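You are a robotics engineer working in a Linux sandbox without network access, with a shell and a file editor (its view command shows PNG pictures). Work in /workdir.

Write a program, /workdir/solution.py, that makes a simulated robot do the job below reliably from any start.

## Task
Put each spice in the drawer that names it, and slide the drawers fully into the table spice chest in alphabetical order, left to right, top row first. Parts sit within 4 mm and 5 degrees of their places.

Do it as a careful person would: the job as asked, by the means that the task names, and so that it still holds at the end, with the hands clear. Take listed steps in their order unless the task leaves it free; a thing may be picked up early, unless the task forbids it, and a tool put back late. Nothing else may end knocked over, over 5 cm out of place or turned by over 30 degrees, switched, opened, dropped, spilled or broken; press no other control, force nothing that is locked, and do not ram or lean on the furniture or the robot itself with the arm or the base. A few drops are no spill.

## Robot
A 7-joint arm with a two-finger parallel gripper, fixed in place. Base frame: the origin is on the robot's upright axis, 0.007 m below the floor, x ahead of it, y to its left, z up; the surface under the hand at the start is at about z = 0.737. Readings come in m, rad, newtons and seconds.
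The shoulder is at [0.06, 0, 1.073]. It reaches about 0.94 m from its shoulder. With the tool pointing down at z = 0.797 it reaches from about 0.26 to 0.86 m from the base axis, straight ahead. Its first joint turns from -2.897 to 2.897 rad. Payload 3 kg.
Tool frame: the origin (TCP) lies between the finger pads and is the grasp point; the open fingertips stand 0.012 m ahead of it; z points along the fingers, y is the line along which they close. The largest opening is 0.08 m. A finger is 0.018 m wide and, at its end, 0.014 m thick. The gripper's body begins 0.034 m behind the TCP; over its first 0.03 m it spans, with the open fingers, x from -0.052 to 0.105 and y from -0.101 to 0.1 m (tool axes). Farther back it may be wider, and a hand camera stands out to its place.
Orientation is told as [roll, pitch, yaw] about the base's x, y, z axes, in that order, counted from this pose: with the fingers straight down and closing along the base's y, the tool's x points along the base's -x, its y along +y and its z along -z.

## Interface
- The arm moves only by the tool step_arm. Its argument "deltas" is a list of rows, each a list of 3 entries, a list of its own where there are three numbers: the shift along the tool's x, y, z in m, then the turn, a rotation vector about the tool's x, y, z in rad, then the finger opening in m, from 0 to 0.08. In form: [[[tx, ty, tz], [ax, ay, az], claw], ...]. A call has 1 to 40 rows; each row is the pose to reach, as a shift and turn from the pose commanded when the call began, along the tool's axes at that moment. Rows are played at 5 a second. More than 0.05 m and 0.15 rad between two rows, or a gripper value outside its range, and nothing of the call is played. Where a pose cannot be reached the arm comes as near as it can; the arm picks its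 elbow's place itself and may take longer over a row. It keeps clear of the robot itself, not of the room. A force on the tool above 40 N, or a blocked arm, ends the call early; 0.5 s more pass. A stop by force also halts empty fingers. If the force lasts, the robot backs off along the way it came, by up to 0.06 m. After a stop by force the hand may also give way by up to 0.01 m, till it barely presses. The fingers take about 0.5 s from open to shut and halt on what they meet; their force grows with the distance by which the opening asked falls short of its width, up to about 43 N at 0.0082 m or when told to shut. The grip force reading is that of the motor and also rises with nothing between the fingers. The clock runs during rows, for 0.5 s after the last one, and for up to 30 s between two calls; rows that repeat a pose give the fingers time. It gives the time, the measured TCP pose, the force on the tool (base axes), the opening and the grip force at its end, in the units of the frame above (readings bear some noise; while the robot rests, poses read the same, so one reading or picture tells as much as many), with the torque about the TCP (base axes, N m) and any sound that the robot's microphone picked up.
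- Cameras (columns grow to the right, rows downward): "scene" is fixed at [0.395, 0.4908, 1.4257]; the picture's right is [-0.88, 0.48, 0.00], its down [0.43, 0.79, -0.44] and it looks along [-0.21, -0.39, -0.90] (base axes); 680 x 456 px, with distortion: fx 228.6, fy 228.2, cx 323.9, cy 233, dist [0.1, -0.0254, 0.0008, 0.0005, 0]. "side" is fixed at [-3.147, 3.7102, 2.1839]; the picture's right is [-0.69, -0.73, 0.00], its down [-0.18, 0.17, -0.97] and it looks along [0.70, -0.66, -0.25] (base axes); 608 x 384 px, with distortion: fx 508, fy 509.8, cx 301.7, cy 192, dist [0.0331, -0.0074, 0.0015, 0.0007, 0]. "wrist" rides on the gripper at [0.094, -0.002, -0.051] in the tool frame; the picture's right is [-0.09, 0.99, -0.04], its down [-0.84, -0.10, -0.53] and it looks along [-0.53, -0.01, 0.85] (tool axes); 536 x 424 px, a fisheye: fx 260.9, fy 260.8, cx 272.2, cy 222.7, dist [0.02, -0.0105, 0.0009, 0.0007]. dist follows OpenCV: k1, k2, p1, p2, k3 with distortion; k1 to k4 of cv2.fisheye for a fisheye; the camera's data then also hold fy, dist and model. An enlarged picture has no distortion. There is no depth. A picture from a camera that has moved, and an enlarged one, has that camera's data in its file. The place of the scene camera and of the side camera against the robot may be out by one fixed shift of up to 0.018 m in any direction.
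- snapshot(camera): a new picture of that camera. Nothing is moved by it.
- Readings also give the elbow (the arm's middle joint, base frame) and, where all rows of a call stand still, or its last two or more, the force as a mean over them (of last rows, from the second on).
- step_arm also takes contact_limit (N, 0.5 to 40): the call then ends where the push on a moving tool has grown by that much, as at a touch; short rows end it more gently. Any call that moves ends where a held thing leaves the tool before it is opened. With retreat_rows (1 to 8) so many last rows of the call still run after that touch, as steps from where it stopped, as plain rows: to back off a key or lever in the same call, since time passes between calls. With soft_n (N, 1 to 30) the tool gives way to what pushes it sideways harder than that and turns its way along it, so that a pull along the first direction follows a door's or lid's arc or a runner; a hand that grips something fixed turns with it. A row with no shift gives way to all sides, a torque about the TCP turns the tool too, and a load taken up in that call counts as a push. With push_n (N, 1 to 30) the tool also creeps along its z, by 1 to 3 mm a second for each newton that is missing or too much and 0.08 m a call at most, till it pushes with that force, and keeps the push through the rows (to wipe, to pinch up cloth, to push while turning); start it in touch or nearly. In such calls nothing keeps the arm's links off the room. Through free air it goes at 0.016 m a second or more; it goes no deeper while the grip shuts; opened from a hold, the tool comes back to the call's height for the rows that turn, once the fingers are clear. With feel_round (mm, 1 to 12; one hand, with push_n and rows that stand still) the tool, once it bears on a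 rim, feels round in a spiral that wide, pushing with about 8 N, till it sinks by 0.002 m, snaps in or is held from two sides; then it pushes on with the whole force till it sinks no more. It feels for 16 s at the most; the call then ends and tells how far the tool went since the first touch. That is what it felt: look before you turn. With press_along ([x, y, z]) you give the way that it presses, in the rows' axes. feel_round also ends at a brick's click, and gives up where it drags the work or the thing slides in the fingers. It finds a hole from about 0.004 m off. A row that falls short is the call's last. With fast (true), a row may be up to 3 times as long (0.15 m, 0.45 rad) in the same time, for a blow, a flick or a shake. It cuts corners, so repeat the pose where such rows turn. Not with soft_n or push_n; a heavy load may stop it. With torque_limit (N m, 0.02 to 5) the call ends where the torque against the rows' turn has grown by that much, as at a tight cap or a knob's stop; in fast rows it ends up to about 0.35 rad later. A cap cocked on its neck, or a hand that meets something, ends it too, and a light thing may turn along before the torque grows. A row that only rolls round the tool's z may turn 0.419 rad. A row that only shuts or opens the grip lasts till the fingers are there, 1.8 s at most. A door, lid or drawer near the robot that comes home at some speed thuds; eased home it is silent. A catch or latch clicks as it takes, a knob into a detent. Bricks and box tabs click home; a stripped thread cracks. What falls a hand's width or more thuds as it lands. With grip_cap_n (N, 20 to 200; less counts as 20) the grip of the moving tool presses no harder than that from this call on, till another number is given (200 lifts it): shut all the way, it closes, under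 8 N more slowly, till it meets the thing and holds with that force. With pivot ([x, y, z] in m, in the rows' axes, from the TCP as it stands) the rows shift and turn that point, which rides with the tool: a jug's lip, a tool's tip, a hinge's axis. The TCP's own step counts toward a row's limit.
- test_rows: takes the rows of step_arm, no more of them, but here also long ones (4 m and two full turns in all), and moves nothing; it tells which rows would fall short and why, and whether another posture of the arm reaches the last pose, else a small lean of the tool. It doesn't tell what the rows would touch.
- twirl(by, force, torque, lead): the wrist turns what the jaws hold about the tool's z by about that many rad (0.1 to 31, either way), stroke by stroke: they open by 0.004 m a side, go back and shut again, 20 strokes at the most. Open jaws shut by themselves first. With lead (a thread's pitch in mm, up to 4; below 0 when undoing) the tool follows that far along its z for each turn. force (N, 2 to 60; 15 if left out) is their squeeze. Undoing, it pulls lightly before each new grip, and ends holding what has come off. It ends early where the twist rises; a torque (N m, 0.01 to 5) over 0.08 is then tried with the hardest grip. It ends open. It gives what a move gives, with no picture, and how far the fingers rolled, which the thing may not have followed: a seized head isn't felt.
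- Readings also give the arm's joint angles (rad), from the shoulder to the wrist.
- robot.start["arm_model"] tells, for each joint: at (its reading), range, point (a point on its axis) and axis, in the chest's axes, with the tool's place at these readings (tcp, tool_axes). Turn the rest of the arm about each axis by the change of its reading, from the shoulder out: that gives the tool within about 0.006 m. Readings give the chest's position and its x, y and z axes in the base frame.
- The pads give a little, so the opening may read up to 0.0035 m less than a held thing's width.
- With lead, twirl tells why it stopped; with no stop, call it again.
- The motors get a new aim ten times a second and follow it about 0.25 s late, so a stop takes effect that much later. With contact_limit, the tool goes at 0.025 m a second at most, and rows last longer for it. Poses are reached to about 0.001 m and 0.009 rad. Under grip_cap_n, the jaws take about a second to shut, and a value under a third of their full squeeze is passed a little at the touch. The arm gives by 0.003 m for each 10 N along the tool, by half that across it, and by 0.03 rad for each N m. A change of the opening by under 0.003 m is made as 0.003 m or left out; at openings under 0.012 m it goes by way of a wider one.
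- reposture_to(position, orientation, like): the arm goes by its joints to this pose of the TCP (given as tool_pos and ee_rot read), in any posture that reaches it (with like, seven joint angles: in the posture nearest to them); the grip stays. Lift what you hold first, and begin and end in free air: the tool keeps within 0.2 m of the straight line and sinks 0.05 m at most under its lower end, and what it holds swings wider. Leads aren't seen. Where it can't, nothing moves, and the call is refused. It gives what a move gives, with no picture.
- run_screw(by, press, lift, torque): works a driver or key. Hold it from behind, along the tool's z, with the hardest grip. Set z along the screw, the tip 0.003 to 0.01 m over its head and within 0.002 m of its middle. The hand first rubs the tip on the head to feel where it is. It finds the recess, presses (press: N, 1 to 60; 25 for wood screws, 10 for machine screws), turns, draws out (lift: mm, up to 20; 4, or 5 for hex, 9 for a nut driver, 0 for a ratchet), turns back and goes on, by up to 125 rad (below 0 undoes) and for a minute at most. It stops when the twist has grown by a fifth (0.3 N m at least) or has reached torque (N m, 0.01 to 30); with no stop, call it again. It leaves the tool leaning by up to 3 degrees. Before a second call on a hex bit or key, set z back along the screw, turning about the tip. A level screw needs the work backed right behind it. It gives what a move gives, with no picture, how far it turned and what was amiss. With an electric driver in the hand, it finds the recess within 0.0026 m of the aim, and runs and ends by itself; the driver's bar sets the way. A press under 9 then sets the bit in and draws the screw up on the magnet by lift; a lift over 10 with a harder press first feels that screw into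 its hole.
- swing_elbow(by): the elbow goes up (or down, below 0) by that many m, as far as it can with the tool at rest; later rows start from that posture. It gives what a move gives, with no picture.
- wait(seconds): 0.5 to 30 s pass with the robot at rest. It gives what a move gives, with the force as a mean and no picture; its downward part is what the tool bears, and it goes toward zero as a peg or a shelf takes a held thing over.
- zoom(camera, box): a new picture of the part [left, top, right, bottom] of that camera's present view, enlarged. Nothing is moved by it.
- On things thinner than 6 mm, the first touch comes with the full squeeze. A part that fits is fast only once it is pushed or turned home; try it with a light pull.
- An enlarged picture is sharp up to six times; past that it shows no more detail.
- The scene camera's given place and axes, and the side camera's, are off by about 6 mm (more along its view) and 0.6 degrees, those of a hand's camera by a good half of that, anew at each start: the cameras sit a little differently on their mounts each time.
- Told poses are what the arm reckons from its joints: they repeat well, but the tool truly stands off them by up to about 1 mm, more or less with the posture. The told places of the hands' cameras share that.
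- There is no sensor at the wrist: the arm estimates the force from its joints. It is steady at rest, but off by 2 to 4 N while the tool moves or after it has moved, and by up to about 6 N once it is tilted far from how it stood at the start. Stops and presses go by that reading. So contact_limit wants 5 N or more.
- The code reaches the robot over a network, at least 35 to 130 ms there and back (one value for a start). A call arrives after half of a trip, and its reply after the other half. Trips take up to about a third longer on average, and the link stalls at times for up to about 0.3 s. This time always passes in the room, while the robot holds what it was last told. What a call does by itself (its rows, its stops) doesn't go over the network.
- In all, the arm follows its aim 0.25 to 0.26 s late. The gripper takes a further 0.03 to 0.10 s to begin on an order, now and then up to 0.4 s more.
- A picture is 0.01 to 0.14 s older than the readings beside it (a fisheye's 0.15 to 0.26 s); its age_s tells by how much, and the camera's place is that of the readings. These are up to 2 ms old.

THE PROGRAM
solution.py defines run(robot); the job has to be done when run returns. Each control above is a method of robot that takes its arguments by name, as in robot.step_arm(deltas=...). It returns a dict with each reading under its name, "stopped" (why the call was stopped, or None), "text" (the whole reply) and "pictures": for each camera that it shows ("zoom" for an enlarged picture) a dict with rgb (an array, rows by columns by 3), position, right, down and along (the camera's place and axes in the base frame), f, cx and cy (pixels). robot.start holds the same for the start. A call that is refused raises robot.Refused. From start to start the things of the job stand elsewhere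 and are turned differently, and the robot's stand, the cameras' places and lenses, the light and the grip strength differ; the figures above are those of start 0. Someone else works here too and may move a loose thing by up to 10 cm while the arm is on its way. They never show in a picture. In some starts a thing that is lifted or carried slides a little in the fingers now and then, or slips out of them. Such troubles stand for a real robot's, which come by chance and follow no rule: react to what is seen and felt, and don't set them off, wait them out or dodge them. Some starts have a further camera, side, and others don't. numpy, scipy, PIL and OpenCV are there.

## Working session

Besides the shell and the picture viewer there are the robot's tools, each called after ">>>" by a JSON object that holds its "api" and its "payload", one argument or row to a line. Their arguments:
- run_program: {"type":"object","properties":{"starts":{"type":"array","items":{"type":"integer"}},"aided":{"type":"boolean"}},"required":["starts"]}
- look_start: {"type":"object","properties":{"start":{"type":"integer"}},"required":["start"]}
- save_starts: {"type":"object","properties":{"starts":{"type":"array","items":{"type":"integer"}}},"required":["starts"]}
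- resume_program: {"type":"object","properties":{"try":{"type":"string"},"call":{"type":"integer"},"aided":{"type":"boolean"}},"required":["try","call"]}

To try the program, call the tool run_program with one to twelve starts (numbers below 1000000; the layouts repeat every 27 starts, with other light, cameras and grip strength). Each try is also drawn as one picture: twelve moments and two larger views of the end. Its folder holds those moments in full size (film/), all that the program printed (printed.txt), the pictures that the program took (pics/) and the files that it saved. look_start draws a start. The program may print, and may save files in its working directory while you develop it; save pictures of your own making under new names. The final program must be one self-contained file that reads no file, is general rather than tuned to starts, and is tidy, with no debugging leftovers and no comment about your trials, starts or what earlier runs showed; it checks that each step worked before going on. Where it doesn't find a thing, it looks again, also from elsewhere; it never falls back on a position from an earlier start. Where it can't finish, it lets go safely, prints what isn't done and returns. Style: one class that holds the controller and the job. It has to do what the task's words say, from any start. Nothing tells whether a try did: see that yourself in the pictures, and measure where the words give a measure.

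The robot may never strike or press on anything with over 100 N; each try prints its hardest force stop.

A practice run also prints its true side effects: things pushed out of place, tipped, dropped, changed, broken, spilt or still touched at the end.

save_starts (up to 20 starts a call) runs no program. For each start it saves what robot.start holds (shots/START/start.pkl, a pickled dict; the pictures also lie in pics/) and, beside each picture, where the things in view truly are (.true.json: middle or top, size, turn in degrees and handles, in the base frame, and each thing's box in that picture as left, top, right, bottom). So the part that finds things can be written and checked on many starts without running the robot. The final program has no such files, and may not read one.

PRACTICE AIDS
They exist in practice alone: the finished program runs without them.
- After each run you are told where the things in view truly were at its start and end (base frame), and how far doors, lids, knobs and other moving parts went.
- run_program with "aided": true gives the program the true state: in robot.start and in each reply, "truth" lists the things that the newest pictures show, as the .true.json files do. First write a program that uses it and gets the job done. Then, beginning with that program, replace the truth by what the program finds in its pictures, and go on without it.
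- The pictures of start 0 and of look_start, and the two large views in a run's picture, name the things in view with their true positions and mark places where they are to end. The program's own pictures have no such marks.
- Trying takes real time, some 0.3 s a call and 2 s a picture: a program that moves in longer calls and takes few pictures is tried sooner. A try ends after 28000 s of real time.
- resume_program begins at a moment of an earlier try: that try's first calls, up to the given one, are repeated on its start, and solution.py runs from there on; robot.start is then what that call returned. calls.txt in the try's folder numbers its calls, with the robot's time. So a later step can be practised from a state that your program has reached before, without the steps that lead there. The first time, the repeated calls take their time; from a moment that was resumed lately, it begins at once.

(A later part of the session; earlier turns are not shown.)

```bash
cd /workdir && cat src/e_sight.py src/f_find.py
```

```text
    # Finding shapes in pictures.

    def new_thing(self, shape, pose):
        return SimpleNamespace(key=object(), shape=shape, pose=pose, size=np.full(3, self.scale), name=None)

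    def edges_on(self, views, plane, half, pitch, cover=()):
        """The edges that the views show on a plane, the nearer views counting more, without those of known things."""
        total, weights = 0.0, 1e-6
        for view in views:
            image, valid = self.flatten(self.covered(view, cover), plane, half, pitch)
            valid = ndimage.binary_erosion(valid, iterations=2)
            x, y, z = place(np.linalg.inv(plane), self.camera(view)[:3, 3]) / pitch
            rows, columns = (np.arange(size) - size // 2 for size in valid.shape)
            weight = valid * (z ** 2 / ((columns - x) ** 2 + (rows[:, None] - y) ** 2 + z ** 2)) ** 4
            grain = z / view.focal[0]
            total += weight * edge_field(image, view.faint / max(grain, 1.0), max(0.7, 0.6 * grain))
            weights += weight
        return (total / weights).astype(np.complex64)

    def covered(self, view, things):
        """A view in which the things are masked; of a board only the rim."""
        free = view.free.copy()
        for thing in things:
            low, high = thing.shape.bounds * thing.size + np.array([[-2], [2]]) * MM
            parts = thing.shape.boxes * thing.size + np.array([[-2], [2]]) * MM
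            if thing.shape is DRAWER:
                parts = [((low[0], -2 * MM, 0), high), parts[-1]]
            elif thing.shape is BOARD:
                parts = [(np.minimum(a, b) - (1.5 * MM, 1.5 * MM, a[2]), np.maximum(a, b) + 1.5 * MM)
                         for a, b in zip(*[(BOARD.points + way * BOARD.directions)[BOARD.points[:, 2] > 0] * thing.size
                                           for way in (-7 * MM, 7 * MM)])]
            for low, high in parts:
                corners = np.array(list(product(*zip(low, high))))
                spots = self.project(view, place(thing.pose, (corners[:, None] + corners).reshape(-1, 3) / 2))
                cv2.fillConvexPoly(free, cv2.convexHull(spots.clip(-5000, 5000).round().astype(np.int32)), 0)
        return SimpleNamespace(**{**vars(view), "free": free, "inner": view.inner & free})

    def matches(self, field, plane, pitch, shape, blur, count, face=np.eye(4)):
        """The best places on a plane for a shape's outline from above, as things with a score."""
        points, directions = contour(shape, UP * 10)
        if shape.parts is None:
            on_top = (abs(points[:, 2] - shape.level) < 3 * MM) & (abs(directions[:, 2]) < 0.7)
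            points, directions = points[on_top], directions[on_top]
        points, directions = place(face, points), directions @ face[:3, :3].T
        middle = np.r_[(points[:, :2].min(axis=0) + points[:, :2].max(axis=0)) / 2, shape.level] * self.scale
        offsets = (points * self.scale - middle) @ (1, 1j, 0) / pitch
        votes = -(directions @ (1, 1j, 0)) ** 2 / len(points)
        reach = abs(offsets).max()
        size = [fft.next_fast_len(int(length + reach) + 1) for length in field.shape]
        spectrum = ndimage.fourier_gaussian(fft.fft2(field, size), blur / pitch)
        best, best_yaw = np.full(field.shape, -1.0, np.float32), np.zeros(field.shape)
        for yaw in np.linspace(0, 2 * np.pi, 2 * int(2 * reach * pitch / blur + 4), endpoint=False):
            kernel, turned = np.zeros(size, np.complex64), np.round(offsets * np.exp(1j * yaw))
            np.add.at(kernel, (turned.imag.astype(int), turned.real.astype(int)), votes * np.exp(2j * yaw))
            score = fft.ifft2(spectrum * fft.fft2(kernel).conj()).real[:len(field), :field.shape[1]]
            best_yaw[score > best] = yaw
            np.maximum(best, score, out=best)
        found = []
        for _ in range(count):
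            row, column = np.unravel_index(best.argmax(), best.shape)
            spot = frame(((column - best.shape[1] // 2) * pitch, (row - len(best) // 2) * pitch, 0))
            found.append(self.new_thing(shape, plane @ spot @ about(2, best_yaw[row, column]) @ frame(-middle) @ face))
            found[-1].score = best[row, column]
            cv2.circle(best, (int(column), int(row)), int(np.ptp(points[:, 0]) / pitch), -1.0, -1)
        return found

    def edges_near(self, view, thing, window):
        """For the points of a thing's edges that should show, the picture's best edge within a window (m) of each."""
        eye = self.camera(view)[:3, 3]
        local, directions = contour(thing.shape, place(np.linalg.inv(thing.pose), eye) / thing.size)
        points = place(thing.pose, local * thing.size)
        spots = self.project(view, points)
        along = self.project(view, points + MM * directions @ thing.pose[:3, :3].T) - spots
        zoom = view.focal[0] / np.linalg.norm(points - eye, axis=1)
        shown = (sample(view.inner, spots) > 0) & (np.linalg.norm(along, axis=1) > 0.3 * MM * zoom)
        for other in self.things:
            if other is not thing and other.shape in (CHEST, DRAWER):
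                inside = np.linalg.inv(other.pose)
                boxes = other.shape.boxes * other.size + np.array([[-2], [2]]) * MM * (other.shape is DRAWER)
                shown &= ~hidden_by(boxes, place(inside, points), place(inside, eye))
        if shown.sum() < 8:
            return None
        local, spots, along, zoom = local[shown], spots[shown], unit(along[shown]), zoom[shown]
        normal = along[:, ::-1] * (1, -1)
        steps = np.linspace(-1.2, 1.2, 41)
        reach = np.maximum(window * zoom, 1.5)
        probes = spots[:, None] + (reach[:, None] * steps)[..., None] * normal[:, None]
        spread = (zoom[:, None] * np.linspace(-1, 1, 5) * MM)[..., None] * along[:, None]
        dx, dy = (sample(slope, probes[:, :, None] + spread[:, None]).mean(axis=2) for slope in view.slopes)
        across, lengthwise = (np.linalg.norm(dx * way[:, :1, None] + dy * way[:, 1:, None], axis=-1)
                              for way in (normal, along))
        peaks = (across[:, 1:-1] >= across[:, :-2]) & (across[:, 1:-1] > across[:, 2:])
        clear = np.maximum(across - 1.3 * lengthwise - across.min(axis=1)[:, None], 0)[:, 1:-1] * peaks
        index, best = np.arange(len(spots)), (clear * np.exp(-0.8 * steps[1:-1] ** 2)).argmax(axis=1)
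        before, peak, after = (across[index, best + k] for k in range(3))
        offset = steps[best + 1] + (steps[1] - steps[0]) * np.clip(
            (after - before) / (4 * peak - 2 * after - 2 * before + 1e-9), -0.5, 0.5)
        trust = clear[index, best] ** 2 / (clear[index, best] ** 2 + view.noise ** 2)
        return SimpleNamespace(local=local, normal=normal, spots=spots + normal * (offset * reach)[:, None], trust=trust,
                               reach=reach, support=trust * np.exp(-offset ** 2), share=shown.mean())

    def fit(self, views, thing, windows, freedom, mount_freedom=(0,) * 6):
        """Move a thing's model onto the edges in the views, in ever narrower windows (mm). Gives their support.

        The freedoms tell how far shift, turn, size and stretch of the thing, and the camera's mount, may be off.
        """
        spread = np.r_[np.pad(freedom, (0, 10 - len(freedom))), mount_freedom]
        moves = np.diag(spread)[spread > 0]
        pose, size, mount_error = thing.pose, thing.size, self.mount_error

        def apply(amounts):
            change = amounts @ moves
            thing.pose = pose @ frame(change[:3], change[3:6])
            thing.size = size * (1 + change[6] + change[7:10])
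            self.mount_error = mount_error @ frame(change[10:13], change[13:])

        def misses(amounts):
            apply(amounts)
            return np.concatenate([dot(self.project(view, place(thing.pose, edges.local * thing.size)) - edges.spots,
                                       edges.normal) for view, edges in seen])

        state, seen = np.zeros(len(moves)), []
        for window in windows:
            seen = [(view, edges) for view in views if (edges := self.edges_near(view, thing, window * MM))]
            if not seen:
                return 0.0
            trust, reach = (np.concatenate([getattr(edges, name) for _, edges in seen]) for name in ("trust", "reach"))
            miss = misses(state)
            slopes = np.stack([(misses(state + 1e-3 * move) - miss) / 1e-3 for move in np.eye(len(state))], axis=1)
            step = np.zeros(len(state))
            for softness in (1.0, 0.5, 0.3, 0.3):
                weight = trust / (1 + ((miss + slopes @ step) / (softness * reach)) ** 2) / (0.5 * reach) ** 2
                step = -np.linalg.solve(slopes.T * weight @ slopes + np.eye(len(state)), slopes.T * weight @ miss + state)
            state = state + step
            apply(state)
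        share = max(edges.share for _, edges in seen)
        return np.concatenate([edges.support for _, edges in seen]).mean() * min(1.0, share / (0.7 if thing.shape.parts else 0.2))

    def ground(self, points, margin=3 * MM):
        """The height of the table or board under each point."""
        heights = np.full(points.shape[:-1], self.table)
        for board in self.of_shape(BOARD):
            low, high = BOARD.bounds * board.size
            beyond = box_distance(place(np.linalg.inv(board.pose), points)[..., :2], low[:2], high[:2])
            heights = np.where(beyond < margin, self.table + high[2], heights)
        return heights

    def of_shape(self, *shapes):
        return [thing for thing in self.things if any(thing.shape is shape for shape in shapes)]

    @staticmethod
    def middle(thing):
        return place(thing.pose, thing.shape.bounds.mean(axis=0) * thing.size)

    def spot(self, shape, views, region, half, count=1, pitch=0.8 * MM, cover=()):
        """The likeliest places of a shape that stands on a region's plane, the best first."""
        plane = region @ frame(shape.level * self.scale * UP)
        field = self.edges_on(views, plane, half, pitch, cover)
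        found = self.matches(field, plane, pitch, shape, max(pitch, MM), count)
        if shape.kind == "ginger":
            turned_over = frame(shape.bounds[1, 2] * self.scale * UP) @ about(1, np.pi)
            found += self.matches(field, plane, pitch, shape, max(pitch, MM), count, turned_over)
        if shape is DRAWER:
            reversal = frame((0, DRAWER.bounds[1, 1] * self.scale, 0)) @ about(2, np.pi)
            found += [self.new_thing(shape, thing.pose @ reversal) for thing in found]
        for thing in found:
            nearest = sorted(views, key=lambda view: np.linalg.norm(view.told[:3, 3] - thing.pose[:3, 3]))[:4]
            thing.score = self.fit(nearest, thing, (3, 2, 1.5, 1, 1), ON_PLANE)
        return sorted(found, key=lambda thing: -thing.score)

    def tint(self, view, thing):
        """A spice's redness and blueness against the table's, and its brightness against what is round it."""
        rim = contour(thing.shape, place(np.linalg.inv(thing.pose), self.camera(view)[:3, 3]))[0] * thing.size
        core = thing.shape.parts[0].mean(axis=0) * thing.size
        inner, outer = (np.log(np.median(sample(view.rgb, self.project(view, place(thing.pose, points))), axis=0) + 8.0)
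                        for points in (core + 0.55 * (rim - core), rim + 0.012 * unit(rim - core)))
        return np.r_[(inner - self.white)[::2] - (inner - self.white)[1], (inner - outer).mean()]

    def blobs(self, views, region, half):
        """Places where edges close round something small that is not known yet, the clearest first."""
        pitch, plane = 2 * MM, region @ frame(0.011 * UP)
        field = self.edges_on(views, plane, half, pitch, self.things)
        offsets = (np.arange(-12, 13) + 1j * np.arange(-12, 13)[:, None]) * pitch
        ring = (abs(offsets) > 5 * MM) & (abs(offsets) < 24 * MM)
        score = signal.fftconvolve(field, ring * np.exp(-2j * np.angle(offsets)) / ring.sum(), "same").real
        spread = ndimage.gaussian_filter(abs(field), 6) - abs(ndimage.gaussian_filter(field, 6))
        score = ndimage.gaussian_filter(np.minimum(score, spread), 1.5)
        rows, columns = np.nonzero((score == ndimage.maximum_filter(score, 25)) & (score > 0.06))
        order = np.argsort(-score[rows, columns])
        spots = np.stack([columns - score.shape[1] // 2, rows - len(score) // 2, 0 * rows], axis=1)[order] * pitch
        return list(place(plane, spots))

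    # Finding the things.

    def look_round(self):
        """Find the table, the chest, the boards, the drawers and the spices."""
        self.outline_table()
        for shift in (0.0, 0.04, -0.04):
            views = self.survey(shift)
            if self.find_chest(views):
                break
        else:
            raise Setback("the chest is nowhere to be seen")
        tops = [self.flatten(view, self.table_pose, TABLE_HALF - 0.1, 0.02) for view in views]
        self.white = np.log(np.median(np.vstack([image[valid] for image, valid in tops]), axis=0) + 8.0)
        self.note_drawers(views, self.table_pose, TABLE_HALF - 0.02)
        self.note_boards(views)
        self.search(views, self.table_pose, TABLE_HALF - 0.02)

    def find_chest(self, views):
        """Find the chest. Seen from all sides it gives the table's height, the scale and the camera's mount."""
        found = []
        for lift in (-0.012, 0.0, 0.012):
            plane = raised(self.table_pose, CHEST.level * self.scale + lift)
            field = self.edges_on(views, plane, TABLE_HALF - 0.05, 4 * MM)
            found += self.matches(field, plane, 4 * MM, CHEST, 5 * MM, 1)
        best = max(found, key=lambda thing: thing.score)
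        freedom = (0.02, 0.02, 0.02, 0, 0, 0.2, 0.04)
        chest = max((self.new_thing(CHEST, best.pose @ about(2, turn)) for turn in (0, np.pi)),
                    key=lambda thing: self.fit(views, thing, (12, 9, 7, 5, 4, 3, 3), freedom))
        self.things = [chest]
        middle, inward, views = self.middle(chest), yaw_of(chest.pose) + np.pi / 2, list(views)
        looks = [(inward, rise, self.bearing(middle) + yaw) for rise, yaw in ((1.45, 2.9), (1.2, 1.45), (1.45, 0), (1.2, -1.4))]
        looks += [(inward + side, rise, inward + side) for side, rise in ((-0.6, 0.6), (0, 0.4), (0.6, 0.6))]
        for direction, rise, yaw in looks:
            if self.go_look(middle, middle + 0.26 * (UP * np.sin(rise) - heading(direction) * np.cos(rise)), yaw):
                views.append(self.close_up(middle, 0.13))
        windows = (14, 12, 10, 8, 7, 6, 5, 4, 3, 2, 1.5, 1, 1)
        if self.fit(views, chest, windows, freedom, (0.004,) * 3 + (0.008,) * 3) < 0.55:
            self.mount_error = np.eye(4)
            return False
        self.chest, self.scale = chest, chest.size[0]
        self.table = self.table_pose[2, 3] = chest.pose[2, 3]
        return True

    def is_vacant(self, thing):
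        """Whether a thing would stand beside the known ones, not in them."""
        low, high = thing.shape.bounds * thing.size
        core = place(thing.pose, np.linspace((0, low[1] + 0.02, 5 * MM), (0, high[1] - 0.02, 5 * MM), 9))
        return all(box_distance(place(np.linalg.inv(other.pose), core), *other.shape.bounds * other.size).min() > 0
                   for other in self.of_shape(CHEST, DRAWER, thing.shape))

    def note_boards(self, views):
        plane = raised(self.table_pose, BOARD.level)
        field = self.edges_on(views, plane, TABLE_HALF - 0.02, 3 * MM, self.things)
        found = self.matches(field, plane, 3 * MM, BOARD, 4 * MM, 5)
        for board in found:
            board.pose[2, 3], board.size = self.table, np.ones(3)
            board.score += self.fit(views, board, (12, 9, 6, 4, 3, 2, 1.5), (0.01, 0.01, 0, 0, 0, 0.1, 0, 0.06, 0.06))
        for board in sorted(found, key=lambda thing: -thing.score):
            if board.score > (0.8 if len(self.of_shape(BOARD)) < 2 else 1.2) and self.is_vacant(board):
                self.things.append(board)

    def note_drawers(self, views, region, half):
        """Add the drawers that the views show and that are not known yet, as yet without their names."""
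        missing = len(NAMES) - len(self.of_shape(DRAWER))
        if missing > 0:
            for drawer in self.spot(DRAWER, views, region, half, missing + 1, 1.5 * MM, self.of_shape(CHEST, DRAWER)):
                if drawer.score > 0.36 and self.is_vacant(drawer):
                    self.things.append(drawer)

    def search(self, views, region, half):
        """Take a close look at whatever is new in the views of a region, till nothing is missing."""
        self.note_drawers(views, region, half)
        for drawer in sorted(self.of_shape(DRAWER), key=lambda thing: self.bearing(self.middle(thing))):
            if drawer.name is None and not self.name_drawer(drawer):
                self.things.remove(drawer)
        for blob in self.blobs(views, region, half)[:2 * len(self.missing_spices()) + 4]:
            if self.missing_spices() and self.clearance(blob[None], self.of_shape(BOARD), table=False)[0] > 2 * MM:
                self.name_spice(blob)

    def known(self, shape, name):
        return next((thing for thing in self.of_shape(shape) if thing.name == name), None)

    def missing_spices(self):
        return [name for name in NAMES if name not in self.filled and not self.known(SPICES[name], name)]

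    def look_down(self, target, reach):
        if not self.go_above(target, 0.24):
            raise Setback("the camera can't get over the place")
        return self.close_up(target, reach)

    def name_drawer(self, drawer):
        """Read the label on a drawer's floor. Where a spice covers it, know the drawer again by its front's colour."""
        view = self.look_down(self.middle(drawer), 0.075)
        if self.fit([view], drawer, (4, 3, 2, 1.5, 1, 1), ON_PLANE) < 0.65:
            return False
        label = drawer.pose @ frame(np.array([0, 60, 3.75]) * MM * self.scale) @ about(0, np.pi)
        image, _ = self.flatten(view, label, np.array([22, 9]) * MM * self.scale, 0.2 * MM * self.scale)
        tone = cv2.GaussianBlur(np.log(image.mean(axis=2) + 12.0), (0, 0), 1)
        ink = cv2.morphologyEx(tone, cv2.MORPH_BLACKHAT, np.ones((15, 15), np.uint8))
        likeness = {name: cv2.matchTemplate(ink, lettering(name, 169), cv2.TM_CCOEFF_NORMED).max() for name in NAMES}
        front = place(drawer.pose, np.linspace((-20, 3, 33.5), (20, 3, 33.5), 21) * MM * self.scale)
        colour = np.log(np.median(sample(view.rgb, self.project(view, front)), axis=0) + 8.0)
        name = max(likeness, key=likeness.get)
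        if likeness[name] < 0.6:
            if not self.front_colours:
                return False
            name = min(self.front_colours, key=lambda other: np.std(self.front_colours[other] - colour))
        self.front_colours.setdefault(name, colour)
        self.forget(self.known(DRAWER, name))
        drawer.name = name
        return True

    def forget(self, thing):
        self.things = [other for other in self.things if other is not thing]

    def best_spice(self, view, names, spot, half):
        """Of the named spices, the one that fits a close picture best by its outline and its colour."""
        found = []
        around = spot + 0.025 * heading(np.arange(8) * np.pi / 4)
        for name, height in product(names, np.unique(self.ground(around))):
            for spice in self.spot(SPICES[name], [view], frame((*spot[:2], height)), half, cover=self.things):
                off_colour = (self.tint(view, spice) - TINTS[name]) / ((0.1, 0.1, 0.3) + 0.15 * np.abs(TINTS[name]))
                spice.score -= 0.04 * max(dot(off_colour, off_colour) - 2.0, 0.0)
                spice.score -= 0.15 * (self.ground(self.middle(spice)) != height)
                spice.name = name
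                found.append(spice)
        return max(found, key=lambda thing: thing.score)

    def name_spice(self, blob):
        """Look at a blob, and keep it if it is a spice."""
        spice = self.best_spice(self.look_down(blob, 0.07), NAMES, blob, 0.06)
        rival = self.known(spice.shape, spice.name)
        if spice.score > (rival.score if rival else 0.42):
            self.forget(rival)
            self.things.append(spice)

    def check_neighbours(self):
        """Find anew the loose drawers below the camera that no longer stand where they did."""
        view = self.snapshot()
        for drawer in self.loose_drawers():
            offset = self.middle(drawer) - view.told[:3, 3]
            edges = self.edges_near(view, drawer, 2.5 * MM)
            if np.hypot(*offset[:2]) < 0.22 and edges and edges.share > 0.7 and edges.support.mean() < 0.42:
                self.find(DRAWER, drawer.name)
                return False
        return True

    def loose_drawers(self):
        return [thing for thing in self.of_shape(DRAWER) if thing.name not in self.shelved and thing is not self.held]

    def find(self, shape, name):
        """A fresh close look at a drawer or spice. If it is gone, look round its place, then over the whole table."""
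        thing = self.known(shape, name)
        last = self.middle(thing) if thing else None
        for shift in (None, 0.03, -0.03, None):
            thing = self.known(shape, name)
            if thing:
                view = self.look_down(self.middle(thing), 0.075 if shape is DRAWER else 0.055)
                if self.confirm(thing, view):
                    return thing, view
                self.forget(thing)
            if shift is not None:
                self.search(self.survey(shift), self.table_pose, TABLE_HALF - 0.02)
            elif last is not None:
                sideways = 0.06 * heading(self.bearing(last) + np.pi / 2)
                views = [self.snapshot() for side in (-1, 1) if self.go_above(last + side * sideways, 0.3)]
                self.search(views, frame((*last[:2], self.table)), 0.17)
                last = None
        raise Setback(f"the {name} {'drawer ' * (shape is DRAWER)}is nowhere to be seen")

    def confirm(self, thing, view):
        """Measure a thing anew in a close picture from above. False if it isn't there."""
        if thing.shape is DRAWER:
            return self.fit([view], thing, (4, 3, 2, 1.5, 1, 1), ON_PLANE) > 0.65
        self.forget(thing)
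        seen = self.best_spice(view, [thing.name], self.middle(thing), 0.05)
        thing.pose, thing.score = seen.pose, seen.score
        self.things.append(thing)
        return thing.score > 0.42
```

```bash
cd /workdir && cat src/g_plan.py src/h_job.py dev/trace.py dev/build.sh
```

```text
    # Choosing grips. A grip has the tool's pose, the opening before it, the thing's width in it,
    # the thing's pose in the hand and a cost.

    def usable(self, poses, openings, widths, in_hand, costs, touching=()):
        """The grips that the hand can come down to, the cheapest first."""
        costs = costs.copy()
        for height, weight in ((0.0, 1.0), (0.02, 1e-3), (0.04, 1e-3), (HOVER, 0.3)):
            fine = np.isfinite(costs)
            if fine.any():
                costs[fine] += weight * self.effort(raised(poses[fine], height), openings[fine], touching)
        return [SimpleNamespace(pose=poses[k], opening=openings[k], width=widths[k], in_hand=in_hand[k], cost=costs[k])
                for k in np.argsort(costs) if np.isfinite(costs[k])]

    def spice_grips(self, spice):
        """Grips across a spice, askew (it then turns to the fingers) or by its ends."""
        breadth, length, _ = np.ptp(spice.shape.bounds, axis=0)
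        rim = contour(spice.shape, spice.pose[2, :3])[0] * spice.size
        body = spice.shape.parts[0] * spice.size
        core = place(spice.pose, np.average(body, axis=0, weights=(body[:, 0] - body[:, 0].mean()) ** 2))
        spin, tilt, roll, shift, spare = grid(np.arange(24) * np.pi / 12, np.arange(-5, 6) * 0.16, (0, -0.13, 0.13),
                                              (0, -1, 1), (0.024, 0.01))
        skew = wrap(spin - np.pi / 2, np.pi)
        costs = 1.2 * tilt ** 2 + 5 * abs(roll) + 0.5 * abs(shift) + 0.6 * (spare < 0.02)
        shift = shift * 3.5 * MM
        if length > 1.5 * breadth:
            by_ends = abs(skew) > 1.5
            costs += np.where(by_ends, 3.0, np.where(abs(skew) < 0.8, 2.5 * abs(skew), np.inf))
            skew, shift = np.where(by_ends, 0.0, skew), np.where(by_ends, shift, 2 * shift)
        else:
            costs += 2 * (length / breadth - 1) * abs(np.sin(skew))
            skew = 0.0 * skew
        lengthwise = np.arctan2(-spice.pose[0, 1], spice.pose[1, 1])
        upright = frame(core) @ about(2, lengthwise + spin) @ frame(np.outer(shift, (1, 0, 0)))
        x, y, _ = np.moveaxis(place(np.linalg.inv(upright) @ spice.pose, rim), -1, 0)
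        between = abs(x) < 0.013 + 0.012 * abs(tilt)[:, None]
        left, right = np.where(between, y, -1).max(axis=1), np.where(between, y, 1).min(axis=1)
        widths = left - right
        openings = np.minimum(widths + spare, WIDE_OPEN)
        poses = upright @ frame(np.outer(left + right, (0, 0.5, 0))) @ about(0, roll) @ about(1, tilt) @ FINGERS_DOWN
        tips = place(poses, np.hstack([self.outline_fingers(opening)[:, :36] for opening in (openings, widths)]))
        lift = np.maximum((self.ground(tips) + 1.8 * MM - tips[..., 2]).max(axis=1), 3 * MM)
        costs += np.where(lift > 11 * MM, np.inf, (lift / 0.008) ** 2)
        poses = raised(poses, lift)
        in_hand = np.linalg.inv(poses) @ frame(core) @ about(2, skew) @ frame(-core) @ spice.pose
        return self.usable(poses, openings, widths, in_hand, costs, [spice, *self.of_shape(BOARD)])

    def drawer_grips(self, drawer, by_front=False):
        """Grips across a drawer's front end or, unless only those will do, anywhere across it or on one wall."""
        holds = [(0, 10, 22, 1, 46.5, 0.3)]
        if not by_front:
            holds += [(0, y, 22, 1, 46.5, 0.01 * abs(y - 30)) for y in (30, 48, 63)]
            holds += [(0, 77.2, 30, 0, 3.7, 1.5), (0, 3.1, 35, 0, 6.2, 2.0)]
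            holds += [(x, y, 32, 1, 3.6, 1.8) for x in (-21.45, 21.45) for y in (25, 57)]
        index, flip, tilt, spare = grid(np.arange(len(holds)), (0, np.pi), np.arange(-8, 9) * 0.1, (0.022, 0.011))
        holds = np.array(holds)[index]
        local = (frame(holds[:, :3] * MM * self.scale) @ about(2, holds[:, 3] * np.pi / 2 + flip)
                 @ about(1, tilt) @ FINGERS_DOWN)
        widths = holds[:, 4] * MM * self.scale
        costs = holds[:, 5] + 0.8 * tilt ** 2 + 0.4 * (spare < 0.02)
        return self.usable(drawer.pose @ local, widths + spare, widths, np.linalg.inv(local), costs)

    def release_over(self, drawer, spice, grip):
        """The tool's pose for letting a spice go as low in a drawer as the fingers allow, and its cost."""
        breadth, length, height = np.ptp(spice.shape.bounds, axis=0) * spice.size
        if length > 1.5 * breadth:
            spin, tilt, roll = grid(np.add.outer((0, np.pi), (0, -0.16, 0.16)).ravel(), (0, -0.25, 0.25), (0, -0.2, 0.2))
            costs = 5 * abs(wrap(spin, np.pi)) + 3 * abs(tilt) + 3 * abs(roll)
        else:
            spin, tilt, roll = grid(np.arange(16) * np.pi / 8, np.arange(-2, 3) * 0.25, (0.0,))
            costs = 1.5 * abs(tilt)
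        middle = place(grip.in_hand, spice.shape.bounds.mean(axis=0) * spice.size)
        lying = grip.pose @ grip.in_hand
        along = lying[:2, 1] if length > 1.5 * breadth else grip.pose[:2, 1]
        attitude = about(2, np.arctan2(along[0], along[1])) @ frame(turn=turn_of(grip.pose))
        lowest = np.r_[CAVITY.mean(axis=0)[:2], CAVITY[0, 2]] * self.scale + (height / 2 + 3 * MM) * UP
        poses = drawer.pose @ frame(lowest) @ about(2, spin) @ attitude @ about(1, tilt) @ about(0, roll) @ frame(-middle)
        drops = np.arange(0, 50, 2) * MM
        fingers = np.vstack(self.outline_fingers(np.array([grip.width - 4 * MM, grip.width + 8 * MM])))
        room = self.clearance(place(raised(poses, drops[:, None]), fingers), [spice], table=False).min(axis=-1)
        drop = drops[np.minimum.accumulate(room[::-1] > 3 * MM)[::-1].argmax(axis=0)]
        poses = raised(poses, drop)
        costs += 50 * drop + self.effort(poses, grip.width + 8 * MM, [drawer], [spice])
        costs += 0.3 * self.effort(raised(poses, 0.07 - drop), grip.width + 8 * MM, ignore=[spice])
        costs[room[-1] <= 3 * MM] = np.inf
        best = costs.argmin()
        return SimpleNamespace(pose=poses[best], above=raised(poses[best], 0.07 - drop[best]), cost=costs[best])

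    def slot(self, name, out=0.0):
        """The pose of a drawer in its slot, with its front so far out of the chest."""
        spot = SLOTS[NAMES.index(name)] * self.scale + 0.7 * MM * UP
        return self.chest.pose @ frame(spot - np.multiply.outer(out, (0, 1, 0)))

    def entry(self, drawer, grip):
        """How far a drawer in a grip stays out of its slot when the hand can go no farther, and the cost of that."""
        outs = np.array([97, 80, 65, 50, 45, 40, 35, 30]) * MM * self.scale
        costs = self.effort(self.slot(drawer.name, outs) @ np.linalg.inv(grip.in_hand), grip.width + 8 * MM, ignore=[drawer])
        costs = np.maximum.accumulate(costs) + np.where(outs > 51 * MM * self.scale, np.inf, 50 * (outs - outs[-1]))
        body = place(self.slot(drawer.name, outs[:3]), box_skin(*DRAWER.bounds * self.scale, 0.01))
        if self.clearance(body, [thing for thing in self.things if thing is drawer or thing not in self.loose_drawers()],
                          table=False).min() < 8 * MM:
            costs[:] = np.inf
        return SimpleNamespace(out=outs[costs.argmin()], cost=costs.min())

    def push(self, drawer, out):
        """The best pose of the shut fingers at a drawer's knob, in the drawer's frame, and its cost."""
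        spin, tilt = grid(np.add.outer((0, np.pi), np.arange(-2, 3) * 0.12).ravel(), np.arange(2, 10) * 0.1)
        attitudes = about(0, tilt) @ about(2, np.pi / 2 + spin) @ FINGERS_DOWN
        tips = place(attitudes, [(x * MM, 0, z * MM) for x, z in ((-9, 9), (-6, 12), (6, 12), (9, 9))])
        lead = tips[np.arange(len(tips)), tips[..., 1].argmax(axis=1)]
        poses = frame(KNOB_TIP * self.scale - MM * UP - lead) @ attitudes
        costs = np.max([self.effort(self.slot(drawer.name, distance) @ poses, 0.0, ignore=[drawer])
                        for distance in np.linspace(-MM, out + 0.015, 5)], axis=0)
        costs += 2 * abs(wrap(spin, np.pi)) + abs(tilt - 0.5) + 0.5 * gap(self.aim, self.slot(drawer.name) @ poses)[1]
        return SimpleNamespace(pose=poses[costs.argmin()], cost=costs.min())

    @staticmethod
    def cheapest(grips, sequel):
        """The grip that costs least together with its sequel, or None. Grips much like a tried one are passed over."""
        best, least, tried = None, np.inf, []
        for grip in grips:
            if grip.cost + 0.5 > least or len(tried) > 40:
                break
            if tried:
                distance, angle = gap(grip.pose, np.array(tried))
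                if ((distance < 0.015) & (angle < 0.05)).any():
                    continue
            tried.append(grip.pose)
            grip.sequel = sequel(grip)
            if grip.cost + grip.sequel.cost < least:
                best, least = grip, grip.cost + grip.sequel.cost
        return best

    def free_spots(self, thing):
        """Poses on the table where a thing is easy to work with and out of the way, and their costs."""
        x, y = grid(*(np.arange(0.07 - half, half - 0.07, 0.025) for half in TABLE_HALF))
        spots = place(self.table_pose, np.stack([x, y, 0 * x], axis=1))
        others = [other for other in self.things if other is not thing]
        room = np.min([box_distance(place(np.linalg.inv(other.pose), spots + 5 * MM * UP), *other.shape.bounds * other.size)
                       - 0.06 * (other.shape is CHEST) for other in others], axis=0)
        lane = box_distance(place(np.linalg.inv(self.chest.pose), spots), (-0.1, -0.24, -1), (0.1, 0, 1))
        costs = (2 * barrier(room, 0.06, 0.03) + barrier(lane, 0.05, 0.02) + ((self.radius(spots) - 0.53) / 0.13) ** 4
                 + 4 * np.linalg.norm(spots - self.middle(thing), axis=1))
        index, turn = grid(np.argsort(costs)[:8], np.arange(-3, 4) * 0.45)
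        middle = thing.shape.bounds.mean(axis=0) * thing.size * (1, 1, 0)
        poses = frame(spots[index]) @ about(2, self.bearing(spots[index]) - np.pi / 2 + turn) @ frame(-middle)
        return poses, costs[index] + 0.3 * turn ** 2

    def parking(self, thing):
        """A function that gives, for a grip, the best pose of the tool for setting a thing down, and its cost."""
        spots, costs = self.free_spots(thing)
        if thing.shape is DRAWER:
            next_grip = frame(np.array([0, 10, 22]) * MM) @ about(0, 0.45) @ about(2, np.pi / 2) @ FINGERS_DOWN
            costs = costs + np.minimum(self.effort(spots @ next_grip, 0.07, ignore=[thing]), 6.0)

        def sequel(grip):
            lying = grip.pose @ grip.in_hand
            attitude = about(2, np.arctan2(lying[0, 1], lying[1, 1])) @ frame(turn=turn_of(lying))
            if thing.shape is DRAWER:
                attitude = np.eye(4)
            else:
                attitude = raised(attitude, -place(attitude, np.vstack(thing.shape.parts) * thing.size)[:, 2].min())
            poses = spots @ attitude @ np.linalg.inv(grip.in_hand)
            total = costs + self.effort(poses, grip.opening, ignore=[thing])
            total += 0.3 * self.effort(raised(poses, HOVER), grip.opening, ignore=[thing])
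            return SimpleNamespace(pose=poses[total.argmin()], cost=total.min())
        return sequel

    # Handling.

    def go(self, goal):
        """Travel to a pose, with the load if there is one."""
        arrived = self.travel(goal)
        self.check_load()
        if not arrived:
            self.failed.append(goal)
            raise Setback("the arm did not get there")

    def check_load(self):
        """Follow the load, and raise a setback if it has left the fingers."""
        if self.held:
            self.held.pose = self.tool @ self.held.in_hand
            if self.opening < 0.5 * self.held.width or "left" in (self.reply["stopped"] or ""):
                lost, self.held = self.held, None
                lost.pose = frame((*lost.pose[:2, 3], self.table)) @ about(2, yaw_of(lost.pose))
                raise Setback("it slipped out of the fingers")

    def come_over(self, thing, grip, top_view):
        """Hover over a grip and look again. The grip follows if the thing lies a little otherwise than thought."""
        self.claw = grip.opening
        self.go(raised(grip.pose, HOVER))
        view = self.close_up(self.middle(thing), 0.07 if thing.shape is DRAWER else 0.05)
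        before = thing.pose
        if thing.shape is DRAWER:
            score = self.fit([view], thing, (3, 2, 1.5, 1, 1), ON_PLANE) - 0.15
        else:
            ray = self.middle(thing) - self.camera(top_view)[:3, 3]
            grounds = self.ground(self.middle(thing) + 0.03 * heading(np.arange(8) * np.pi / 4))
            fits = []
            for height in np.unique(np.linspace(grounds.min(), grounds.max(), 3)) - self.ground(self.middle(thing)):
                thing.pose = frame(ray * height / ray[2]) @ before
                self.fit([top_view, view], thing, (3, 2, 1.5, 1, 1), ANY_WAY)
                fits.append((self.fit([view], thing, (1.5,), (1e-4,)), thing.pose))
            score, thing.pose = max(fits, key=lambda fit: fit[0])
        self.log("hover", thing, score)
        if score < 0.38:
            thing.pose = before
            raise Setback("it is not where it was")

    def pick(self, thing, grip):
        """From above, go down to a grip, shut the fingers and lift."""
        self.claw = grip.opening
        distance, angle = gap(self.aim, raised(grip.pose, HOVER))
        if distance > 0.012 or angle > 0.1:
            self.go(raised(grip.pose, HOVER))
        self.slide(raised(grip.pose, 0.04), step=0.01, rest=0)
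        if not self.slide(grip.pose, step=0.005, contact_limit=8):
            if gap(self.tool, grip.pose)[0] > 4 * MM:
                self.failed.append(grip.pose)
                raise Setback("the fingers did not get down")
            self.slide(raised(self.aim, MM))
        self.set_claw(0.0, rows=3, grip_cap_n=40 if thing.shape is DRAWER else 20)
        self.log("grip", thing, (self.opening, grip.width))
        slack = 4 * MM if thing.shape is DRAWER else 0.7 * grip.width
        if not max(grip.width - slack, 0.5 * MM) < self.opening < grip.width + 4 * MM:
            self.failed.append(grip.pose)
            self.set_claw(grip.opening)
            raise Setback("the fingers did not take it")
        thing.in_hand, thing.width, self.held = grip.in_hand, self.opening, thing
        self.slide(raised(self.aim, 0.025), step=0.007)
        self.check_load()

    def let_go(self, spare):
        self.check_load()
        self.set_claw(self.opening + spare, rows=3)
        self.held = None

    def set_down(self, pose):
        """Set the load on the table with the tool at a pose, and lift the hand off it."""
        self.go(raised(pose, 0.025))
        self.slide(raised(pose, 0.5 * MM), step=0.004, contact_limit=6)
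        self.let_go(0.014)
        self.slide(raised(self.aim, HOVER))

    def move_aside(self, shape, name):
        """Carry a thing to a place where it is easier to work with."""
        thing, view = self.find(shape, name)
        grips = self.drawer_grips if shape is DRAWER else self.spice_grips
        grip = self.cheapest(grips(thing), self.parking(thing))
        if grip is None:
            raise Setback("there is no way to take hold of it")
        self.log("aside", thing, grip)
        self.come_over(thing, grip, view)
        if shape is DRAWER:
            grip.pose = thing.pose @ np.linalg.inv(grip.in_hand)
        self.pick(thing, grip)
        self.set_down(grip.sequel.pose)

    def fill(self, name):
        """One go at putting a spice into its drawer."""
        drawer = self.known(DRAWER, name) or self.find(DRAWER, name)[0]
        spice, view = self.find(SPICES[name], name)
        if not self.check_neighbours():
            return
        grips = self.spice_grips(spice)
        grip = self.cheapest(grips, lambda grip: self.release_over(drawer, spice, grip))
        if grip is None:
            return self.move_aside(DRAWER, name)
        self.log("fill", spice, grip)
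        self.come_over(spice, grip, view)
        near = [other for other in self.spice_grips(spice) if gap(other.pose, grip.pose)[1] < 0.2]
        grip = self.cheapest(near, lambda grip: self.release_over(drawer, spice, grip))
        if grip is None:
            raise Setback("it lies otherwise than it seemed")
        self.pick(spice, grip)
        grip.width = self.opening
        release = self.release_over(drawer, spice, grip)
        self.go(release.above)
        score = self.fit([self.covered(self.close_up(self.middle(drawer), 0.07), [spice])], drawer, (3, 2, 1.5, 1, 1), ON_PLANE)
        self.log("over", drawer, score)
        if score < 0.5:
            drawer, _ = self.find(DRAWER, name)
            self.go(self.release_over(drawer, spice, grip).above)
        release = self.release_over(drawer, spice, grip)
        self.slide(release.above)
        self.slide(release.pose, step=0.005, contact_limit=6)
        self.let_go(8 * MM)
        self.slide(release.above)
        self.forget(spice)
        self.filled.add(name)
        drawer, view = self.find(DRAWER, name)
        self.log("filled", drawer, view)

    def shelve(self, name):
        """One go at sliding a drawer into its slot."""
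        drawer, view = self.find(DRAWER, name)
        if not self.check_neighbours():
            return
        grip = self.cheapest(self.drawer_grips(drawer, by_front=True), lambda grip: self.entry(drawer, grip))
        if grip is None:
            return self.move_aside(DRAWER, name)
        self.log("shelve", drawer, grip)
        self.come_over(drawer, grip, view)
        grip.pose = drawer.pose @ np.linalg.inv(grip.in_hand)
        self.pick(drawer, grip)
        start = 97 * MM * self.scale
        self.go(self.slot(name, start) @ np.linalg.inv(drawer.in_hand))
        views = [self.close_up(self.middle(drawer), 0.06), self.close_up(place(self.chest.pose, (0, -0.04, 0.06)), 0.12)]
        self.log("pre", drawer, views)
        score = self.fit(views, drawer, (4, 3, 2, 1.5, 1, 0.7), (MM, 3 * MM, 3 * MM, 0.08, 0.01, 0.01))
        self.log("in hand", drawer, score)
        drawer.in_hand = np.linalg.inv(self.tool) @ drawer.pose
        score = self.fit(views, self.chest, (3, 2, 1.5, 1, 0.7), (2 * MM, 2 * MM, 0.5 * MM, 0, 0, 0.01))
        self.log("chest", self.chest, score)
        hand = np.linalg.inv(drawer.in_hand)
        self.slide(self.slot(name, 84 * MM * self.scale) @ hand, step=0.005)
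        ok = self.slide(self.slot(name, grip.sequel.out) @ hand, step=0.004, contact_limit=8)
        self.let_go(8 * MM)
        self.log("in", drawer, ok)
        self.shelved.add(name)
        self.slide(self.slot(name, grip.sequel.out + 0.05) @ hand, step=0.012)
        push = self.push(drawer, grip.sequel.out)
        self.set_claw(0.0, grip_cap_n=20)
        self.go(self.slot(name, grip.sequel.out + 0.012) @ push.pose)
        self.log("push", drawer, [self.snapshot()])
        ok = self.slide(self.slot(name, -3 * MM) @ push.pose, step=0.003, contact_limit=10)
        drawer.pose = self.slot(name)
        self.log("home", drawer, (ok, (np.linalg.inv(drawer.pose) @ self.tool @ np.linalg.inv(push.pose))[1, 3]))
        self.slide(self.slot(name, 0.04) @ push.pose)
        self.log("after", drawer, [self.snapshot()])
        self.log("chest", self.chest, 0)

    def recover(self):
        """Get the hand clear after a setback."""
        self.slide(raised(self.aim, 0.05))
        if self.held:
            self.set_down(self.parking(self.held)(SimpleNamespace(pose=self.aim, in_hand=self.held.in_hand, opening=self.opening + 0.014)).pose)

    def run(self):
        self.look_round()
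        for step, done in ((self.fill, self.filled), (self.shelve, self.shelved)):
            for name in NAMES:
                for _ in range(4):
                    if name not in done:
                        try:
                            step(name)
                        except Setback as setback:
                            print(f"{name}: {setback}")
                            self.recover()


import pickle, time as _t
np.set_printoptions(suppress=True,linewidth=200,precision=3)
FULL=dict(chilli='dried chilli',cinnamon='cinnamon bundle',garlic='small garlic bulb',ginger='ginger root',nutmeg='large nutmeg',turmeric='turmeric finger')
class Spy:
    def __init__(s,rb): s.rb=rb; s.start=rb.start; s.Refused=rb.Refused; s.truth={}; s.n=0; s.out=open('log.txt','w'); s.see(rb.start)
    def see(s,r):
        for x in r.get('truth') or []: s.truth[x['name']]=dict(x,n=s.n)
    def __getattr__(s,k):
        def f(**a):
            r=getattr(s.rb,k)(**a); s.n+=1; s.see(r)
            if r['stopped'] or 'short' in r['text'] or 'sound' in r['text']: s.p('  !',k,r['stopped'],[l[:150] for l in r['text'].split('\n') if 'short' in l or 'sound' in l],np.round(r['contact_force'],1),np.round(r['joint angles'],2))
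            return r
        return f
    def p(s,*a): print(s.n,*a,file=s.out,flush=True)
def enc(v):
    d={k:x for k,x in vars(v).items() if k not in('slopes','inner')}; d['rgb']=cv2.imencode('.png',v.rgb)[1]; d['free']=cv2.imencode('.png',v.free)[1]; return d
class Dev(SpiceChestJob):
    kept=[]; lastview=None
    def as_view(s,*a,**k):
        s.lastview=v=super().as_view(*a,**k); v.n=s.robot.n; return v
    def log(s,tag,thing,x=None):
        k=thing.shape.kind; t=s.robot.truth.get('table spice chest' if k=='chest' else f'{thing.name} spice drawer' if k=='drawer' else FULL.get(k)); e=''
        if t: e=f"err{((s.middle(thing)-t['centre'])@thing.pose[:3,:3]*1000).round(1)} yaw{np.degrees(wrap(yaw_of(thing.pose)-np.radians(t['yaw']))):.1f} tilt{np.degrees(np.arccos(min(1,thing.pose[2,2]))):.1f}/{t['tilt']} age{s.robot.n-t['n']}"
        V=[x] if hasattr(x,'rgb') else x if isinstance(x,list) else [s.lastview]
        s.kept.append(dict(tag=tag,name=thing.name,kind=k,n=s.robot.n,views=[enc(v) for v in V],truth=dict(s.robot.truth),tool=s.tool,joints=s.reply['joint angles'],things=[(t.shape.kind,t.name,t.pose,t.size) for t in s.things],state={k:getattr(s,k) for k in('scale','table','table_pose','mount_error','white')}))
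        if hasattr(x,'rgb') or isinstance(x,list): x=''
        elif hasattr(x,'in_hand'): x=f"cost{x.cost:.1f}+{x.sequel.cost:.1f} lean{np.arccos(min(1,-x.pose[2,2])):.2f} q7 {s.posture(x.pose[None]).roll[0]:.1f} r{s.radius(x.pose[:3,3]):.2f} w{x.width*1000:.0f} out{getattr(x.sequel,'out',0)*1000:.0f}"
        elif x is not None and not isinstance(x,str): x=np.round(np.array(x,float),4).tolist()
        s.robot.p(tag,thing.name,'D'*(k=='drawer'),x,e,np.round(s.reply['contact_force'],1) if tag in('in','home') else '')
    def recover(s,*a):
        import sys; s.robot.p('SETBACK',sys.exc_info()[1]); return super().recover(*a)
def run(robot):
    j=Dev(Spy(robot))
    try: j.run()
    finally:
        pickle.dump(dict(kept=j.kept,start=dict(robot.start)),open('data.pkl','wb')); print('cpu',round(_t.process_time()))
#!/bin/bash
cd /workdir; cat src/[a-y]_*.py > dev/core.py; if [ -n "$1" ]; then cat dev/core.py "$@" > solution.py; fi
```

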